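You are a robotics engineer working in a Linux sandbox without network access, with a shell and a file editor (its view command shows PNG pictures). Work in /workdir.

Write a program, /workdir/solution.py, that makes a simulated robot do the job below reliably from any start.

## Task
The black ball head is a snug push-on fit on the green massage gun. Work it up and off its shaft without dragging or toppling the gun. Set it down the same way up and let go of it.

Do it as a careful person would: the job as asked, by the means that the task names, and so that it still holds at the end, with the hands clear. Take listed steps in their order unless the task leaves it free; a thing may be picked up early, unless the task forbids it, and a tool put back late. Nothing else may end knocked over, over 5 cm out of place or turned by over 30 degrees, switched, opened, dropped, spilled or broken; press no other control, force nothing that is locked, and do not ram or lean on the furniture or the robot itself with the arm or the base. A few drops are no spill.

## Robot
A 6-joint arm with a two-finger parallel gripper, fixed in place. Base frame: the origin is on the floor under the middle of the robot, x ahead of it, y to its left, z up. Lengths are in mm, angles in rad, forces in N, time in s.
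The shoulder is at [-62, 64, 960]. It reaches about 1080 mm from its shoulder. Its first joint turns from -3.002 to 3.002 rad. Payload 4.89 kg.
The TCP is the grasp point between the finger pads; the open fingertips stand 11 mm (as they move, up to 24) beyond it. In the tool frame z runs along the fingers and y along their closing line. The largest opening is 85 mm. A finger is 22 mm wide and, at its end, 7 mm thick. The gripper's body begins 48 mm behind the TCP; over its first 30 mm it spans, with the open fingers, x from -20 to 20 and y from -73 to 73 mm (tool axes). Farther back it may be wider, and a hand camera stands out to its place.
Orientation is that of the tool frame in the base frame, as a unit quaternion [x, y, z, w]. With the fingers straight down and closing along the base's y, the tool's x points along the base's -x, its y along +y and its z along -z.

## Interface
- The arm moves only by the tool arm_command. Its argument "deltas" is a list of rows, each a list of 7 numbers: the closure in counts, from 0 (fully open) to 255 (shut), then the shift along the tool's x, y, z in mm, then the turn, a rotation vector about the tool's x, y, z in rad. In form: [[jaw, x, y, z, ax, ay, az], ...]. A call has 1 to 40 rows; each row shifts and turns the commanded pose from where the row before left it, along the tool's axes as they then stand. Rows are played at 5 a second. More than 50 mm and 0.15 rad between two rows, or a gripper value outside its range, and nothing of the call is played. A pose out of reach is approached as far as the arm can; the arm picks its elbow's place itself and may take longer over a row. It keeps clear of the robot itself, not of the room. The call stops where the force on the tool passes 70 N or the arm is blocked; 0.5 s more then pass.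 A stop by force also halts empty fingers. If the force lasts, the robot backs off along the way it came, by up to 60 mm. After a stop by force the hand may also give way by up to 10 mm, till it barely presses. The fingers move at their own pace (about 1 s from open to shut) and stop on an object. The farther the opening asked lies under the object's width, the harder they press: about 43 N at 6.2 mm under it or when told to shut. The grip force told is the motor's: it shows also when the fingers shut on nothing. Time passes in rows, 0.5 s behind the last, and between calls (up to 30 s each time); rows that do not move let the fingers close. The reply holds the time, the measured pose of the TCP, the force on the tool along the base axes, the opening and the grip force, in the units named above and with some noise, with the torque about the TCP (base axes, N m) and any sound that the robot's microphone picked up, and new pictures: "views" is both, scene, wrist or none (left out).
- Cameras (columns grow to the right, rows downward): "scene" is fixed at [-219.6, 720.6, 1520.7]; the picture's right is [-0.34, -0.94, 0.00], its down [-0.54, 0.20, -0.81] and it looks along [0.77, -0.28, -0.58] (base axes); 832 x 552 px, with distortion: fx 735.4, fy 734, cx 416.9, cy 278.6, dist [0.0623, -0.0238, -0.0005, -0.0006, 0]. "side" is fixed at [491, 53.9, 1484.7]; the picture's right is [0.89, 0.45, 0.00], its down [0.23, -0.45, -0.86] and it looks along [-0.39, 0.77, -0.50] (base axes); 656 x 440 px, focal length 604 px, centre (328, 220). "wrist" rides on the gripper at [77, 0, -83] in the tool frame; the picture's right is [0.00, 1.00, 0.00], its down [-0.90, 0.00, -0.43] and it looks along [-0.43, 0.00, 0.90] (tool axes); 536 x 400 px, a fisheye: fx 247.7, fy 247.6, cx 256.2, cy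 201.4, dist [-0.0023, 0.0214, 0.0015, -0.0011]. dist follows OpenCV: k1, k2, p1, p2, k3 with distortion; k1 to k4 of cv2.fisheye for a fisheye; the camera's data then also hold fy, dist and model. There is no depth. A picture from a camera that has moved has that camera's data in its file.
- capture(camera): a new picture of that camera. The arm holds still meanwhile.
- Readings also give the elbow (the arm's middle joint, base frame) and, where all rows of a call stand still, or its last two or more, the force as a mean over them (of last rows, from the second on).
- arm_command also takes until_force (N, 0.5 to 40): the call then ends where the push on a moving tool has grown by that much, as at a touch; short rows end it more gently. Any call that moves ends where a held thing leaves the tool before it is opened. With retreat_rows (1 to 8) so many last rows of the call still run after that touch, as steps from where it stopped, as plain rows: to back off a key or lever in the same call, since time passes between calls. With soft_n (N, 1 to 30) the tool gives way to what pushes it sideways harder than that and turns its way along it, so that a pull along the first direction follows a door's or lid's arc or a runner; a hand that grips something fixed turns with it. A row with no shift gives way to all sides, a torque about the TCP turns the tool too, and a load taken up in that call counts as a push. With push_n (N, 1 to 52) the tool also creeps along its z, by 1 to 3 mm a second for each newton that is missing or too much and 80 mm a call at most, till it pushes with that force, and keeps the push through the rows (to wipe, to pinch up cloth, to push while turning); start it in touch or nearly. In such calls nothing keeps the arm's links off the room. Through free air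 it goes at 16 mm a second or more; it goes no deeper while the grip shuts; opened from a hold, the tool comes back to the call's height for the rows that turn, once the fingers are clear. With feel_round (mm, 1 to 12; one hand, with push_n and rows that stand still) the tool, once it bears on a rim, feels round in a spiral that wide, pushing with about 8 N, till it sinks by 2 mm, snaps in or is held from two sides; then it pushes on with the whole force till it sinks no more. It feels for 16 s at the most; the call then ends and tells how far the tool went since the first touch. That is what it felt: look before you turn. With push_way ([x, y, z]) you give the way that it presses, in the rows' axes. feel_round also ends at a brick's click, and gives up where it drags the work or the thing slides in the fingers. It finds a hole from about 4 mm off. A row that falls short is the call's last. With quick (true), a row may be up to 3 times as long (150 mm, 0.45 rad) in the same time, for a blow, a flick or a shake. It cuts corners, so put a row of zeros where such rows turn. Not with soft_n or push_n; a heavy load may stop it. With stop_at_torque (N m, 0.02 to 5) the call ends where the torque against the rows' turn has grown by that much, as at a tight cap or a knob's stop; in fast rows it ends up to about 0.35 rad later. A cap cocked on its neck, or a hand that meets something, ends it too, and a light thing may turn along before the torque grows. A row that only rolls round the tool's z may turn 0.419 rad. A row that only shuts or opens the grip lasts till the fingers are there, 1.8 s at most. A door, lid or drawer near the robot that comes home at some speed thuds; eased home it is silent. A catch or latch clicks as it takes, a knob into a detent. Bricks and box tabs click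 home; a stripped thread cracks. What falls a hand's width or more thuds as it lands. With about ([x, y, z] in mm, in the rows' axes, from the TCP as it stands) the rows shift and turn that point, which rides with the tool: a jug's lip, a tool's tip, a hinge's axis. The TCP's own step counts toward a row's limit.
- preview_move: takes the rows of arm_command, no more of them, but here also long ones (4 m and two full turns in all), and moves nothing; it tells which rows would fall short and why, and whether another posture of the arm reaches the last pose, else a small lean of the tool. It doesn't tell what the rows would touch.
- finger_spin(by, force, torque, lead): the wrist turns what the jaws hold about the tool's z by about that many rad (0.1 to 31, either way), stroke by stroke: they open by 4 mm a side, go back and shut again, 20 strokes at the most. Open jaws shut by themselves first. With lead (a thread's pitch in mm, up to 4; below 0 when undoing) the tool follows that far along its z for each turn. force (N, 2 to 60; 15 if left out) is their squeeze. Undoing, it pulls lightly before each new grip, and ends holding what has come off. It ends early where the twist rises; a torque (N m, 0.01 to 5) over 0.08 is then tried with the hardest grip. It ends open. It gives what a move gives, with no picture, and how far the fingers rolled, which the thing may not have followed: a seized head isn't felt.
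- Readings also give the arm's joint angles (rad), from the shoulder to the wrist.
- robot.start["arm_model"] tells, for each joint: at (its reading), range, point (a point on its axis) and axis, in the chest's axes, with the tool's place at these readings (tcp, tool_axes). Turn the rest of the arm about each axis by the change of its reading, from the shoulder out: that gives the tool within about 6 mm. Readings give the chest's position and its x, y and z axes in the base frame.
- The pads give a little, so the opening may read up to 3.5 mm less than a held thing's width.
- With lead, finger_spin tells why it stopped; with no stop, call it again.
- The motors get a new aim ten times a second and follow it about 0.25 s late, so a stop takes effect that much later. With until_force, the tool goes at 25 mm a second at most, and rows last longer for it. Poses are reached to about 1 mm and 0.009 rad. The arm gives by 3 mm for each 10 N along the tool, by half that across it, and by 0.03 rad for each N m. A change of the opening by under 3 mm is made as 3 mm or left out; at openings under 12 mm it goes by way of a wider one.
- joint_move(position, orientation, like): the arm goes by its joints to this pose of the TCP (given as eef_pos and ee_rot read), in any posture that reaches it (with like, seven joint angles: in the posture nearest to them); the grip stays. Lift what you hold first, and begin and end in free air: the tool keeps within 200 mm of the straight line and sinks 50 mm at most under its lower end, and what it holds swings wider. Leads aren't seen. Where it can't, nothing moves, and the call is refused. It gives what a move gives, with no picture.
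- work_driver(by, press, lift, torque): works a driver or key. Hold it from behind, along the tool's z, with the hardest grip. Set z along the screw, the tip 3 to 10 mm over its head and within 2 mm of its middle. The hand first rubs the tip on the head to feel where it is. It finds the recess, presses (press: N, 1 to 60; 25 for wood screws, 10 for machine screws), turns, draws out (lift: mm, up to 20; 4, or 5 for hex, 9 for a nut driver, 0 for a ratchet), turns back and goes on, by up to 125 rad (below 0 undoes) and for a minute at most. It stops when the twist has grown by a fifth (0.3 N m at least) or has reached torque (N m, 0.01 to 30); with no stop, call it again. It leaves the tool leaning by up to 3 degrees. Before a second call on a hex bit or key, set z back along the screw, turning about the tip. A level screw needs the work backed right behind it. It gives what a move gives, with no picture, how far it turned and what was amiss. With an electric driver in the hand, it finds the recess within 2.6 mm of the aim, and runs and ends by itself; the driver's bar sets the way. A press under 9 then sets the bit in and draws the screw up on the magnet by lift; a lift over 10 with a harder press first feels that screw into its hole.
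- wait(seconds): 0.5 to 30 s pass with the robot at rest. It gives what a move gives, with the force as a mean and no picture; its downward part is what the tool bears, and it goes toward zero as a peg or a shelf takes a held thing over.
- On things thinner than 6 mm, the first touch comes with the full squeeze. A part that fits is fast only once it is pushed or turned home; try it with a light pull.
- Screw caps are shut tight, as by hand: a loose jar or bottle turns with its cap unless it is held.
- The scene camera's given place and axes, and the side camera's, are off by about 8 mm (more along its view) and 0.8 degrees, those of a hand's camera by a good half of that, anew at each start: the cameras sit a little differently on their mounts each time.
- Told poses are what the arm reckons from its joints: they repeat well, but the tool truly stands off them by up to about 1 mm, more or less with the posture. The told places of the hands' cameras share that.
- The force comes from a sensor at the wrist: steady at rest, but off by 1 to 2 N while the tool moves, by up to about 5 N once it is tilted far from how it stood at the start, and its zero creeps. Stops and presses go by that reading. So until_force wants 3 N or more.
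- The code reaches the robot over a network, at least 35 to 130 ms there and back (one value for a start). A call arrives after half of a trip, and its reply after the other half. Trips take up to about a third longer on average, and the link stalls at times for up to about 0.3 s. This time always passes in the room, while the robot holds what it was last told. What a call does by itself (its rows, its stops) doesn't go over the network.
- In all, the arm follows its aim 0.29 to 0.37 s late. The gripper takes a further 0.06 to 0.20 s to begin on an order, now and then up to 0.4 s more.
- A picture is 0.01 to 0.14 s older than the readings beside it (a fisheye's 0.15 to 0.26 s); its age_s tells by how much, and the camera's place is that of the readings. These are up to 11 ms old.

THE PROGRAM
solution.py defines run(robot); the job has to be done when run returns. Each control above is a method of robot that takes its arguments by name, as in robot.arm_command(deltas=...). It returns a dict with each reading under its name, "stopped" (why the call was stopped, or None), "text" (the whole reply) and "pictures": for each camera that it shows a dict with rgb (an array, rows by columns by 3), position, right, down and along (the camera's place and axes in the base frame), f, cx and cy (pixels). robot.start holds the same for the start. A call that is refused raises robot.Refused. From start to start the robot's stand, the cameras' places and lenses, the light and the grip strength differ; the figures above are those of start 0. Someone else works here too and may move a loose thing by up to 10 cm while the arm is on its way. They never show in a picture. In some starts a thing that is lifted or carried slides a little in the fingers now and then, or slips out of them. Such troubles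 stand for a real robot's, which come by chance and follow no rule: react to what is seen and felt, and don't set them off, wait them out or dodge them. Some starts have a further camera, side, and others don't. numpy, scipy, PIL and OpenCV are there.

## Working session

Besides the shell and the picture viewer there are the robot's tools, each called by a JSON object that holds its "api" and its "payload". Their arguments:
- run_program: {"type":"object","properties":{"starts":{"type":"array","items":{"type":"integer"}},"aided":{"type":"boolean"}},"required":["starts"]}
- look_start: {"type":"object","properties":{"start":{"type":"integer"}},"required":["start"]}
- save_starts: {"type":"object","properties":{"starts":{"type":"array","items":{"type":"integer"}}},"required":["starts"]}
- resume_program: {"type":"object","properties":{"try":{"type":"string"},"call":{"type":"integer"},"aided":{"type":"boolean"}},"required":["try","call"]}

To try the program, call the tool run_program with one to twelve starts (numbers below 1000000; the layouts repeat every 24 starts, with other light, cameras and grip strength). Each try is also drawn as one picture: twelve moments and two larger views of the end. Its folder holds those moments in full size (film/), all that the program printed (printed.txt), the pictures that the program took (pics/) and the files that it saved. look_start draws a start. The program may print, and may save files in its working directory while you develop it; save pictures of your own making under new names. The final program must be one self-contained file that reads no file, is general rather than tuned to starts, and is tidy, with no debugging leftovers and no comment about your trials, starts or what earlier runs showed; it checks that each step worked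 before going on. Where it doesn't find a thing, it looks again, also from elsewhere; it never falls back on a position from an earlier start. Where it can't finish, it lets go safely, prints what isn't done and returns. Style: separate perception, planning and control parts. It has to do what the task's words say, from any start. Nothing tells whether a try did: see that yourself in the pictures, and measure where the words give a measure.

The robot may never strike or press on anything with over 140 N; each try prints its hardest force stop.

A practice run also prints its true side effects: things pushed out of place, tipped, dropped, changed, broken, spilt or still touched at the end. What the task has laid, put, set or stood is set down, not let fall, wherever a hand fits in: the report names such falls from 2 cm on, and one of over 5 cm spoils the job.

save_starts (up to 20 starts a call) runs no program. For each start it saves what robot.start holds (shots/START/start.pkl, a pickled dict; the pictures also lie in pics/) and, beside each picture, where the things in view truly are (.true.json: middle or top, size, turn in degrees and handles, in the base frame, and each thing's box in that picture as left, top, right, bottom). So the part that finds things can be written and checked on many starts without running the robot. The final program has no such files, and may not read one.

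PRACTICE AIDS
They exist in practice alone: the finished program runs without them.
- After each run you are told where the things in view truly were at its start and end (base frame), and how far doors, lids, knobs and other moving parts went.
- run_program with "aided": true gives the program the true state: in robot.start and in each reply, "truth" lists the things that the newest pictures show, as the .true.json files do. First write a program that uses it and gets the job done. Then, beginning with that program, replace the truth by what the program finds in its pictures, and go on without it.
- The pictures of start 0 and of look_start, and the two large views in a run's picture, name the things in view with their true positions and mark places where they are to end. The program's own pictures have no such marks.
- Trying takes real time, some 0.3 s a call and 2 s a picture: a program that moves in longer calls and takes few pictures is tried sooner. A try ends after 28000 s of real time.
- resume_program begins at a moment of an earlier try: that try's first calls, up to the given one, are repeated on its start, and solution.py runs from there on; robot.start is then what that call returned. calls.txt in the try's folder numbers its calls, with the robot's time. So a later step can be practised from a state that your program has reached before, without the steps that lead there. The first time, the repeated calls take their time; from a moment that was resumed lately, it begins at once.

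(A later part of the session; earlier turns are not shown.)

```bash
cd /workdir && md5sum solution.py dev/final_v1.py && python -c "import ast;ast.parse(open('solution.py').read())" && wc -l solution.py && ls runs | tail -5 && cat solution.py
```

```text
e28f5a47f4273e55dcc60d9dc328f236  solution.py
e28f5a47f4273e55dcc60d9dc328f236  dev/final_v1.py
909 solution.py
018_start720003
018_start72022
018_start7217
018_start96023
018_start9618
"""Work the ball head off the massage gun and stand it on the counter.

Lengths are in mm, angles in rad, forces in N; places are in the base frame.
"""
from dataclasses import dataclass
from functools import cached_property
from itertools import product

import cv2
import numpy as np
from scipy import ndimage
from scipy.optimize import least_squares
from scipy.spatial.transform import Rotation

UP = np.array([0.0, 0.0, 1.0])

# The head is a ball on a short stem, whose end is its foot.
BALL_RADIUS = 22.0
STEM_RADIUS = 14.0
FOOT_DEPTH = 32.0       # from the middle of the ball to the foot
LYING_DIP = 0.27        # slope of the stem when the head lies on its side

BODY_RADIUS = 34.0
GUN_HEIGHT = 154.0      # from the counter to the middle of the ball on the gun
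PISTON_TRAVEL = 8.0

OPEN, SHUT = 0, 255
GRIP_LEAN = 0.3         # outward lean of the fingers, which adds reach
MOST_LEAN = 0.83
GUN_GRIP = 4.0          # the ball's middle lies this far beyond the TCP
COUNTER_GRIP = 9.0      # the same on the counter, which the fingertips must clear
TRAVEL_HEIGHT = 199.0   # over the counter; the held head clears the gun there
PULL = 1.9              # well under the gun's weight, so that it stays down
PULL_LEEWAY = 0.8
TOUCH = 4.0
WRIST_RADIUS = 60.0
REACH_MARGIN = 20.0
ROUNDS = 6


class Trouble(Exception):
    """The job cannot go on."""


def unit(v):
    v = np.asarray(v, float)
    return v / np.maximum(np.linalg.norm(v, axis=-1, keepdims=True), 1e-9)


def distance(a, b):
    return np.linalg.norm(a - b, axis=-1)


def at_height(place, height):
    return np.array([place[0], place[1], height])


# ---------------------------------------------------------------- perception

class View:
    """A picture with the geometry of its camera."""

    def __init__(self, picture):
        self.picture = picture
        self.rgb = np.asarray(picture["rgb"], np.float32)
        self.origin = np.asarray(picture["position"], float)
        self.axes = unit([picture["right"], picture["down"], picture["along"]])
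        self.focal = np.array([picture["f"], picture.get("fy", picture["f"])], float)
        self.centre = np.array([picture["cx"], picture["cy"]], float)
        self.fisheye = picture.get("model") == "fisheye"
        self.dist = np.asarray(picture.get("dist", np.zeros(5)), float)
        self.colour = self._balanced(cv2.GaussianBlur(self.rgb, (0, 0), 1.2))

    @staticmethod
    def _balanced(rgb):
        """Log colours with the picture's bright grey surfaces at zero."""
        log = np.log(rgb + 4.0)
        grey = log.mean(axis=2)
        white = (grey >= np.percentile(grey, 75)) & (np.ptp(log, axis=2) < 0.35)
        unclipped = white & (rgb.max(axis=2) < 250)
        cast = np.zeros(3)
        if unclipped.sum() > 500:
            cast = np.median(log[unclipped] - grey[unclipped][:, None], axis=0)
        return (log - cast - np.percentile(grey, 95)).astype(np.float32)

    def pixels(self, points):
        """Pixel places of points; far outside the picture for those behind it."""
        local = (np.asarray(points, float) - self.origin) @ self.axes.T
        depth = np.maximum(local[..., 2], 1e-6)
        x, y = local[..., 0] / depth, local[..., 1] / depth
        r2 = np.minimum(x * x + y * y, 1e6)
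        if self.fisheye:
            angle = np.arctan(np.sqrt(r2))
            bent = angle * np.polyval([*self.dist[3::-1], 1.0], angle * angle)
            scale = bent / np.maximum(np.sqrt(r2), 1e-9)
            flat = np.stack([x * scale, y * scale], axis=-1)
            seen = angle < 1.02
        else:
            k1, k2, p1, p2, k3 = self.dist
            scale = np.polyval([k3, k2, k1, 1.0], r2)
            flat = np.stack([x * scale + 2 * p1 * x * y + p2 * (r2 + 2 * x * x),
                             y * scale + 2 * p2 * x * y + p1 * (r2 + 2 * y * y)], axis=-1)
            seen = r2 < 1.5
        return np.where(seen[..., None], flat * self.focal + self.centre, -1e4)

    def rays(self, pixels):
        """Unit vectors from the camera through pixels."""
        flat = ((np.asarray(pixels, float) - self.centre) / self.focal).reshape(-1, 1, 2)
        undistort = cv2.fisheye.undistortPoints if self.fisheye else cv2.undistortPoints
        flat = undistort(flat, np.eye(3), self.dist).reshape(-1, 2)
        return unit(np.column_stack([flat, np.ones(len(flat))])) @ self.axes

    def sample(self, image, points, order=0):
        """Values of a one-channel image where points appear; nan out of view."""
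        uv = self.pixels(points)
        return ndimage.map_coordinates(np.asarray(image, np.float32), [uv[..., 1], uv[..., 0]],
                                       order=order, cval=np.nan)

    @cached_property
    def brightness(self):
        return self.colour.mean(axis=2)

    @cached_property
    def black(self):
        """How much each pixel looks like black rubber, 0 to 1."""
        red, green, blue = np.moveaxis(self.colour, 2, 0)
        hueless = (ramp(green - red, 0.2, 0.1) * ramp(red - green, 0.55, 0.35)
                   * ramp(abs(green - blue), 0.7, 0.45))
        deep_shade = ramp(red, -1.6, -2.0) * ramp(green - red, 0.25, 0.1)
        return np.maximum(ramp(self.brightness, -0.55, -0.85) * hueless, deep_shade)

    @cached_property
    def green(self):
        """How much each pixel looks like the gun's dull green, 0 to 1."""
        red, green, blue = np.moveaxis(self.colour, 2, 0)
        return (ramp(green - red, 0.02, 0.12) * ramp(green - red, 0.8, 0.55)
                * ramp(green - blue, -0.08, 0.02) * ramp(green - blue, 0.85, 0.65)
                * ramp(self.brightness, -0.2, -0.4))


@dataclass
class Sighting:
    """The ball's outline in one view: a cone from the camera that grazes the ball."""
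    view: View
    ray: np.ndarray
    half_angle: float
    support: float

    @property
    def centre(self):
        return self.view.origin + self.ray * BALL_RADIUS / np.sin(self.half_angle)


def ramp(value, zero, one):
    return np.clip((value - zero) / (one - zero), 0.0, 1.0)


def across(rays):
    """Two unit vectors square to each ray: a level one and a rising one."""
    level = unit(np.cross(rays, UP) + [1e-6, 0.0, 0.0])
    return level, np.cross(level, rays)


def known_mean(values, default=0.0):
    """Mean over the last axis, leaving out nan."""
    known = ~np.isnan(values)
    total = np.where(known, values, 0.0).sum(axis=-1)
    return np.where(known.any(axis=-1), total / np.maximum(known.sum(axis=-1), 1), default)


def circle_points(centres, axes, radius, count):
    """Points on a circle round each centre, square to its axis."""
    turns = np.linspace(0, 2 * np.pi, count, endpoint=False)[:, None]
    level, rising = across(axes)
    return centres[:, None] + radius * (level[:, None] * np.cos(turns)
                                        + rising[:, None] * np.sin(turns))


def ball_score(view, centres):
    """How well a black ball at each centre explains the picture, 0 to 1."""
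    rays = unit(centres - view.origin)
    core, inner, outer = (circle_points(centres, rays, share * BALL_RADIUS, count)
                          for share, count in ((0.35, 4), (0.78, 12), (1.22, 12)))
    filling = np.concatenate([inner, core], axis=1)
    black = np.nan_to_num(view.sample(view.black, filling)).mean(axis=1)
    step = view.sample(view.brightness, outer) - view.sample(view.brightness, inner)
    contrast = known_mean(np.maximum(ramp(step, 0.1, 0.7), 0.7 * ramp(-step, 0.1, 0.6)))
    return black ** 2 * (0.2 + 0.8 * contrast)


def gun_score(view, centres):
    """How well the gun's green body, upright under each ball centre, explains the picture."""
    rays = unit(centres - view.origin)
    level, _ = across(rays)
    near = np.cross(level, UP)
    body = np.stack([centres - depth * UP + radius * (near * np.cos(turn) + level * np.sin(turn))
                     for depth, radius in ((56, 27), (76, 34), (100, 34), (122, 34), (144, 34))
                     for turn in (-0.9, -0.3, 0.3, 0.9)], axis=1)
    beside = np.stack([centres - depth * UP + side * offset * level
                       for depth, offset in ((44, 40), (72, 45), (90, 47))
                       for side in (-1, 1)], axis=1)
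    green = view.green
    on_body = view.sample(green, body)
    off_axis = np.cross(centres[:, None] - view.origin, unit(body - view.origin))
    on_body[np.linalg.norm(off_axis, axis=2) < 1.1 * BALL_RADIUS] = np.nan
    enough = ramp((~np.isnan(on_body)).sum(axis=1), 2, 6)
    return enough * known_mean(on_body) * (1 - 0.7 * known_mean(view.sample(green, beside)))


def trace_ball(view, guess, spans=(0.3, 0.1)):
    """Fit the ball's outline to the edges round a guess that is off by these shares of it."""
    turns = np.linspace(0, 2 * np.pi, 72, endpoint=False)
    planes = np.moveaxis(np.sqrt(cv2.GaussianBlur(view.rgb, (0, 0), 0.7) + 8.0), 2, 0)
    ray = unit(guess - view.origin)
    half = np.arcsin(min(BALL_RADIUS / distance(guess, view.origin), 0.5))
    pixel = 1.0 / view.focal[0]

    def edges(angles):
        level, rising = across(ray)
        outward = level * np.cos(turns)[:, None] + rising * np.sin(turns)[:, None]
        fan = ray * np.cos(angles)[:, None] + outward[:, None] * np.sin(angles)[:, None]
        values = np.nan_to_num([view.sample(p, view.origin + fan, 1) for p in planes], nan=0.0)
        slope = np.gradient(values, angles / pixel, axis=2)
        return outward, np.linalg.norm(slope, axis=0) * np.where(slope.sum(axis=0) > 0, 1.0, 0.5)

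    for span in spans:
        angles = half * (1 + span * np.linspace(-3, 3, 97))
        outward, strength = edges(angles)
        ridges = strength >= ndimage.maximum_filter1d(strength, 3)
        strength = ndimage.gaussian_filter1d(ridges * strength / (strength + 0.5), 2.5)
        grow, a, b = (g.ravel()[:, None] for g in np.meshgrid(*[np.arange(-16, 17, 2)] * 3))
        index = np.rint(48 + grow + a * np.cos(turns) + b * np.sin(turns)).astype(int)
        best = strength[np.arange(len(turns)), index].sum(axis=1).argmax()
        pitch = angles[1] - angles[0]
        ray = unit(ray + pitch * (a[best] * outward[0] + b[best] * outward[len(turns) // 4]))
        half += pitch * grow[best, 0]

    support = 0.0
    for _ in range(2):
        angles = half + pixel * np.linspace(-2.5, 2.5, 41)
        outward, strength = edges(angles)
        peak = strength.argmax(axis=1)
        sharp = (peak > 0) & (peak < len(angles) - 1) & (strength.max(axis=1) > 0.15)
        if sharp.sum() < 20:
            return None
        crest = np.maximum(strength - 0.7 * strength.max(axis=1, keepdims=True), 0)[sharp]
        found = crest @ angles / crest.sum(axis=1)
        rim = ray * np.cos(found)[:, None] + outward[sharp] * np.sin(found)[:, None]
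        trust = np.sqrt(np.minimum(strength.max(axis=1)[sharp], 1.5))
        weight = trust
        for _ in range(8):
            normal = np.linalg.lstsq(rim * weight[:, None], weight, rcond=None)[0]
            ray, half = unit(normal), np.arccos(min(1 / np.linalg.norm(normal), 1 - 1e-7))
            miss = (np.arccos(np.clip(rim @ ray, -1, 1)) - half) / pixel
            weight = trust / (1 + (miss / 0.5) ** 2)
        support = (abs(miss) < 0.7).sum() / len(turns)
    eaten_by_blur = 0.4 * pixel
    return Sighting(view, ray, half + eaten_by_blur, support)


def best_sighting(view, centres, score):
    """Trace the most promising ball centres; give the best sighting and its score."""
    best, best_score = None, 0.15
    scores = score(centres) if len(centres) else np.zeros(0)
    rays, ranges = unit(centres - view.origin), distance(centres, view.origin)
    for _ in range(5):
        if not scores.any():
            break
        pick = scores.argmax()
        alike = ((distance(rays, rays[pick]) * ranges[pick] < 10)
                 & (abs(np.log(ranges / ranges[pick])) < 0.17))
        scores = np.where(alike, 0.0, scores)
        sighting = trace_ball(view, centres[pick])
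        if sighting is not None:
            traced = score(sighting.centre[None])[0] * ramp(sighting.support, 0.3, 0.8)
            if traced > best_score:
                best, best_score = sighting, traced
    return best, best_score


def find_head(view, plausible, counter):
    """Sighting and score of the ball, on the gun or loose on the counter if that is mapped."""
    def loose(points):
        return counter.could_bear(points) if counter else np.zeros(len(points), bool)

    def score(points):
        setting = np.maximum(gun_score(view, points), loose(points))
        return ball_score(view, points) * setting * plausible(points)

    rows, columns = np.nonzero(view.black[::4, ::4] > 0.5)
    if len(rows) == 0:
        return None, 0.0
    rays = view.rays(4 * np.column_stack([columns, rows]))
    centres = []
    for length in np.geomspace(100, 1700, 36):
        points = view.origin + length * rays
        points = points[plausible(points)]
        body = points - 85 * UP + BODY_RADIUS * unit((view.origin - points) * [1, 1, 0])
        centres.append(points[(view.sample(view.green, body) > 0.3) | loose(points)])
    return best_sighting(view, np.concatenate(centres), score)


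def ball_is_at(view, ball):
    """Whether the picture shows the ball where it is thought to be."""
    sighting = trace_ball(view, ball, spans=(0.1,))
    return (sighting is not None and sighting.support > 0.4
            and distance(sighting.centre, ball) < 12
            and np.linalg.norm(np.cross(sighting.ray, ball - view.origin)) < 4)


def lying_stem(views, ball):
    """Direction from the middle of a lying head to its foot, where the black ends in all views."""
    headings = np.linspace(0, 2 * np.pi, 120, endpoint=False)
    stems = unit(np.column_stack([np.cos(headings), np.sin(headings),
                                  np.full(len(headings), -np.tan(LYING_DIP))]))

    def blackness(depth):
        ring = circle_points(ball + depth * stems, stems, STEM_RADIUS - 2, 12)
        return sum(known_mean(view.sample(view.black * ramp(view.brightness, -0.5, -1.2), ring, 1))
                   for view in views)

    fit = blackness(FOOT_DEPTH - 2) - 0.7 * blackness(FOOT_DEPTH + 14)
    return stems[ndimage.gaussian_filter1d(fit, 2, mode="wrap").argmax()]


class HandCamera:
    """Corrects the told pose of the hand camera for how it sits on its mount."""

    def __init__(self):
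        self.shift = np.zeros(3)
        self.turn = np.zeros(3)
        self.doubt = 1.0

    def view(self, picture):
        view = View(picture)
        view.origin = view.origin + self.shift @ view.axes
        view.axes = Rotation.from_rotvec(self.turn).as_matrix().T @ view.axes
        return view

    def triangulate(self, sightings):
        """The ball's centre, fitted together with the mount; None if the sightings disagree."""
< truncated lines 351-574 >
...0.0, 2.0, 0.1)
    for heading, lean, side, skew in product(headings, leans, (0.0, np.pi), 0.4 * np.arange(-2, 3)):
        upright = leaning(heading, lean, side + skew)
        pick = tipped * upright
        along = pick.apply(UP)
        grip = ball - COUNTER_GRIP * along
        if (along[2] > -np.cos(MOST_LEAN) or hand_drop(pick) > grip[2] - counter.height - 2
                or not reach.allows(at_height(grip, counter.height + TRAVEL_HEIGHT), pick)
                or gap(counter.to_thing, FINGERS, grip, pick) < 0
                or gap(counter.to_gun, HAND, grip, pick) < 0
                or not wrist_is_clear(counter, reach, grip, pick)):
            continue
        merit = min(gap(counter.to_thing, HAND, grip, pick), 15) - 30 * along[2] - 10 * abs(skew)
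        if lean < MOST_LEAN and abs(skew) < 0.5 and hand_drop(upright) < FOOT_DEPTH:
            options.append((merit + 25 - 15 * lean, pick, [upright]))
        else:
            options.append((merit, pick, [swung(along, laying.apply(UP)) * pick, righting]))
    for _, pick, rotations in sorted(options, key=lambda option: -option[0])[:30]:
        if choose_spot(counter, reach, rotations, ball):
            return pick, rotations
    raise Trouble("the head lies where the fingers cannot take it")


# ------------------------------------------------------------------- control

class Arm:
    """Moves the tool to absolute poses and keeps track of the commanded one."""

    def __init__(self, robot):
        self.robot = robot
        self.reply = robot.start
        self.jaw = OPEN
        self.aim, self.aim_rotation = self.place, self.orientation

    @property
    def place(self):
        return np.array(self.reply["eef_pos"], float)

    @property
    def orientation(self):
        return Rotation.from_quat(self.reply["ee_rot"])

    @property
    def upward_force(self):
        return (self.reply.get("mean force") or self.reply["ft_force"])[2]

    @property
    def holds_ball(self):
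        return (self.jaw == SHUT and self.reply["grip_force"] > 10
                and abs(self.reply["gripper_width"] - 2 * BALL_RADIUS) < 10)

    def follow(self, poses, rest=0, **options):
        """Play one row for each pose, then rest rows; False if the arm did not get there."""
        rows = []
        for place, rotation in poses + [poses[-1]] * rest:
            back = self.aim_rotation.inv()
            rows.append([self.jaw, *back.apply(place - self.aim).tolist(),
                         *(back * rotation).as_rotvec().tolist()])
            self.aim, self.aim_rotation = place, rotation
        for first in range(0, len(rows), 40):
            self.reply = self.robot.arm_command(deltas=rows[first:first + 40], views="none",
                                                **options)
            if self.reply["stopped"]:
                break
        arrived = (not self.reply["stopped"] and distance(self.place, self.aim) < 5
                   and (self.orientation.inv() * self.aim_rotation).magnitude() < 0.04)
        if not arrived or self.jaw == OPEN:
            self.aim, self.aim_rotation = self.place, self.orientation
        return arrived

    def move(self, place, rotation=None, step=25.0, rest=2, **options):
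        """Go straight to a pose in rows of at most step."""
        start, start_rotation = self.aim, self.aim_rotation
        turn = np.zeros(3) if rotation is None else (start_rotation.inv() * rotation).as_rotvec()
        count = int(max(distance(place, start) / step, np.linalg.norm(turn) / 0.13)) + 1
        poses = [(start + share * (place - start),
                  start_rotation * Rotation.from_rotvec(share * turn))
                 for share in np.arange(1, count + 1) / count]
        return self.follow(poses, rest, **options)

    def feel_to(self, height, step):
        """Go straight up or down; False if a touch stops the tool on its way."""
        return self.move(at_height(self.aim, height), step=step, until_force=TOUCH)

    def force_at(self, height):
        """Ease up or down to a height and give the upward force felt at rest there."""
        self.move(at_height(self.aim, height), step=2, rest=4)
        return self.upward_force

    def stay(self, rows=4):
        self.follow([(self.aim, self.aim_rotation)] * rows)

    def set_jaw(self, jaw):
        self.jaw = jaw
        self.stay(8)

    def rock(self, axis, pivot, angle):
        """Tip the tool twice to either side about an axis through a pivot."""
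        tips = [Rotation.from_rotvec(share * angle * axis)
                for share in [0.5, 1, 0.5, 0, -0.5, -1, -0.5, 0] * 2]
        self.follow([(pivot + tip.apply(self.aim - pivot), tip * self.aim_rotation)
                     for tip in tips], rest=4)


class Eyes:
    """Carries the hand camera about to find the head and to map the counter."""

    def __init__(self, robot, arm, reach):
        self.robot, self.arm, self.reach = robot, arm, reach
        self.home = arm.place
        self.camera = HandCamera()
        self.fixed_cameras = [name for name in robot.start["pictures"] if name != "wrist"]
        self.counter = None

    def picture(self, camera):
        return self.robot.capture(camera=camera)["pictures"][camera]

    def hand_view(self):
        return self.camera.view(self.picture("wrist"))

    def look_from(self, place, turn=0.0, lean=0.0):
        self.arm.move(place, self.reach.downward(place, turn, lean))
        return self.hand_view()

    def looks(self):
        """Sets of views to search, from one viewpoint after another."""
        if self.counter is None:
            yield [View(self.robot.start["pictures"][name]) for name in self.fixed_cameras]
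            base = self.reach.base
            places = [base + yawed(swing).apply(self.home - base) for swing in (0, -0.5, 0.5, 0)]
        else:
            places = [self.arm.aim + [120 * x, 120 * y, 0]
                      for x, y in ((0, 0), (-1, 0), (0, 1), (1, 0), (0, -1))]
        for place in places:
            yield [self.look_from(place)]
            yield [View(self.picture(name)) for name in self.fixed_cameras]

    def track(self, guess, viewpoints):
        """Sightings of the head from above it, at each height, turn and lean that shows it."""
        sightings = []
        for height, turn, lean in viewpoints:
            view = self.look_from(at_height(guess, height), turn, lean)
            within = 45 if sightings else 170
            sighting, _ = find_head(view, lambda p: distance(p, guess) < within, self.counter)
            if sighting is not None:
                sightings.append(sighting)
                guess = sighting.centre
        return sightings

    def survey(self, guess):
        """The ball's centre and the views that agree on it, or None.

        Till the counter's height is known, the hand stays up until two views confirm the guess.
        """
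        far = []
        if self.counter is None:
            high = max(self.home[2], guess[2] + 140)
            far = self.track(guess, [(high, 0.0, 0.0), (high, -1.4, 0.0)])
            if len(far) < 2:
                return None
            guess = far[-1].centre
        top = self.counter.height + GUN_HEIGHT if self.counter else guess[2]
        near = self.track(guess, [(top + 85, -1.4, 0.0), (top + 85, 1.4, 0.0),
                                  (top + 60, 0.0, GRIP_LEAN)])
        ball = self.camera.triangulate(far + near) if len(near) >= 2 else None
        if ball is None:
            return None
        views = [self.camera.view(sighting.view.picture) for sighting in far + near]
        if ball[2] > top - 40:
            height = self.counter.height if self.counter else ball[2] - GUN_HEIGHT
            self.counter = CounterMap(views, at_height(ball, height))
        return ball, views

    def locate_head(self):
        """The ball's centre and the views that show it."""
        plausible = self.counter.is_under if self.counter else self.reach.contains
        for views in self.looks():
            found = [find_head(view, plausible, self.counter) for view in views]
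            sighting, _ = max(found, key=lambda pair: pair[1], default=(None, 0.0))
            surveyed = sighting and self.survey(sighting.centre)
            if surveyed:
                return surveyed
        raise Trouble("the head is nowhere in sight")


class Job:
    """The steps of the task, each with its check."""

    def __init__(self, robot):
        self.arm = Arm(robot)
        self.reach = Reach(robot.start)
        self.eyes = Eyes(robot, self.arm, self.reach)
        self.left_to_do = "taking the head off the gun and setting it down"
        self.grip_pose = None

    @property
    def counter(self):
        return self.eyes.counter

    @property
    def travel_height(self):
        return self.counter.height + TRAVEL_HEIGHT

    def rise(self):
        self.arm.move(at_height(self.arm.aim, max(self.arm.aim[2], self.travel_height)), step=12)

    def grasp(self, ball, rotation, depth):
        """Come down on the ball, checking that it is still there, and close the fingers."""
        arm = self.arm
        grip = ball - depth * rotation.apply(UP)
        self.grip_pose = grip, rotation
        if not arm.move(at_height(grip, arm.aim[2]), rotation):
            return False
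        for place, step in ((grip + 45 * UP, 5), (grip, 3)):
            if not (arm.move(place, rotation, step=step, until_force=TOUCH)
                    and ball_is_at(self.eyes.hand_view(), ball)):
                return False
        arm.move(grip, rotation)
        arm.set_jaw(SHUT)
        return arm.holds_ball

    def work_off(self):
        """Rock the head up its shaft under a light pull; True once it hangs free.

        The pull counts from the force felt with the gun's piston short of its stop.
        """
        arm = self.arm
        axis, angle = unit(np.cross(arm.aim_rotation.apply([0, 1, 0]), UP)), 0.05
        taut_height = arm.aim[2] + PISTON_TRAVEL
        slack_force = arm.force_at(taut_height - 2)
        for _ in range(90):
            if not arm.holds_ball:
                break
            pull = slack_force - arm.upward_force
            if abs(pull - PULL) < PULL_LEEWAY:
                taut_height = arm.aim[2]
                arm.rock(axis, arm.aim - 25 * UP, angle)
                if slack_force - arm.upward_force > pull - 0.3:
                    angle = min(angle + 0.01, 0.1)
                    slack_force = arm.force_at(taut_height - 2.5)
            elif pull < PULL and arm.aim[2] > taut_height + 5:
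                if arm.feel_to(self.travel_height, 1.5):
                    return arm.holds_ball
                taut_height = arm.aim[2]
            else:
                arm.force_at(arm.aim[2] + np.clip(0.3 * (PULL - pull), -1.5, 1.5))
        return False

    def take_from_gun(self, ball):
        """Gives the rotations for choose_spot once the head is held aloft, else None."""
        rotation = self.reach.downward(at_height(ball, self.travel_height), lean=GRIP_LEAN)
        return [rotation] if self.grasp(ball, rotation, GUN_GRIP) and self.work_off() else None

    def take_from_counter(self, ball, stem):
        """Gives the rotations for choose_spot once the head is held aloft, else None."""
        pick, rotations = plan_pick(self.counter, self.reach, ball, stem)
        if not self.grasp(ball, pick, COUNTER_GRIP):
            return None
        self.rise()
        return rotations if self.arm.holds_ball else None

    def touch_down(self, expected):
        """Lower the head; True once two touches show that it rests near the expected height."""
        arm = self.arm
        if arm.aim[2] > expected + 25:
            arm.feel_to(expected + 25, 5)
        last_touch = np.inf
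        for _ in range(5):
            if not arm.holds_ball or arm.feel_to(expected - 18, 1):
                break
            if last_touch - arm.place[2] < 1.5:
                return arm.holds_ball and arm.place[2] < expected + 16
            last_touch = arm.place[2]
        return False

    def set_down(self, rotations):
        """Rest the head on a free place and open the fingers; False if it is lost on the way."""
        arm = self.arm
        self.left_to_do = "standing the head on the counter"
        tried = []
        while len(tried) < 4:
            choice = choose_spot(self.counter, self.reach, rotations, arm.aim, tried)
            if choice is None:
                break
            spot, rotation = choice
            tried.append(spot)
            above = at_height(spot, self.travel_height)
            if (spot_is_bare(self.eyes.look_from(above, lean=GRIP_LEAN), spot)
                    and arm.move(above, rotation)
                    and self.touch_down(spot[2] + FOOT_DEPTH + GUN_GRIP)):
                arm.set_jaw(OPEN)
                return True
            arm.stay()
            if not arm.holds_ball:
                return False
            self.rise()
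        raise Trouble("no place on the counter took the head")

    def let_go(self):
        """Put a head that is still held back where it was, open the fingers and lift them clear."""
        arm = self.arm
        if arm.holds_ball:
            grip, rotation = self.grip_pose
            if distance(arm.aim[:2], grip[:2]) > 10:
                self.rise()
            arm.move(at_height(grip, arm.aim[2]), rotation, step=18)
            self.touch_down(grip[2])
        if arm.jaw != OPEN:
            arm.set_jaw(OPEN)
        if self.counter:
            self.rise()

    def do(self):
        """Take the head from wherever it is, until it is seen standing where it was set down."""
        gun_top, was_set_down = None, False
        for _ in range(ROUNDS):
            ball, views = self.eyes.locate_head()
            rise = ball[2] - self.counter.height
            standing = (BALL_RADIUS + FOOT_DEPTH) / 2 < rise < FOOT_DEPTH + 10
            if standing and was_set_down:
                self.left_to_do = "leaving the gun as it stood"
                if max(gun_score(view, gun_top[None])[0] for view in views) < 0.2:
                    raise Trouble("the head stands on the counter, but the gun is not in its place")
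                return
            if rise > GUN_HEIGHT - 40:
                gun_top = ball
                rotations = self.take_from_gun(ball)
            else:
                self.left_to_do = "standing the head on the counter"
                stem = -UP if standing else lying_stem(views, ball)
                rotations = self.take_from_counter(ball, stem)
            was_set_down = rotations is not None and self.set_down(rotations)
            self.let_go()
        raise Trouble("the tries are used up")


def run(robot):
    job = Job(robot)
    try:
        job.do()
    except (Trouble, robot.Refused) as trouble:
        job.let_go()
        print(f"Not done: {job.left_to_do} ({trouble}).")
    else:
        print("Done: the head is off the gun and stands upright on the counter.")
```

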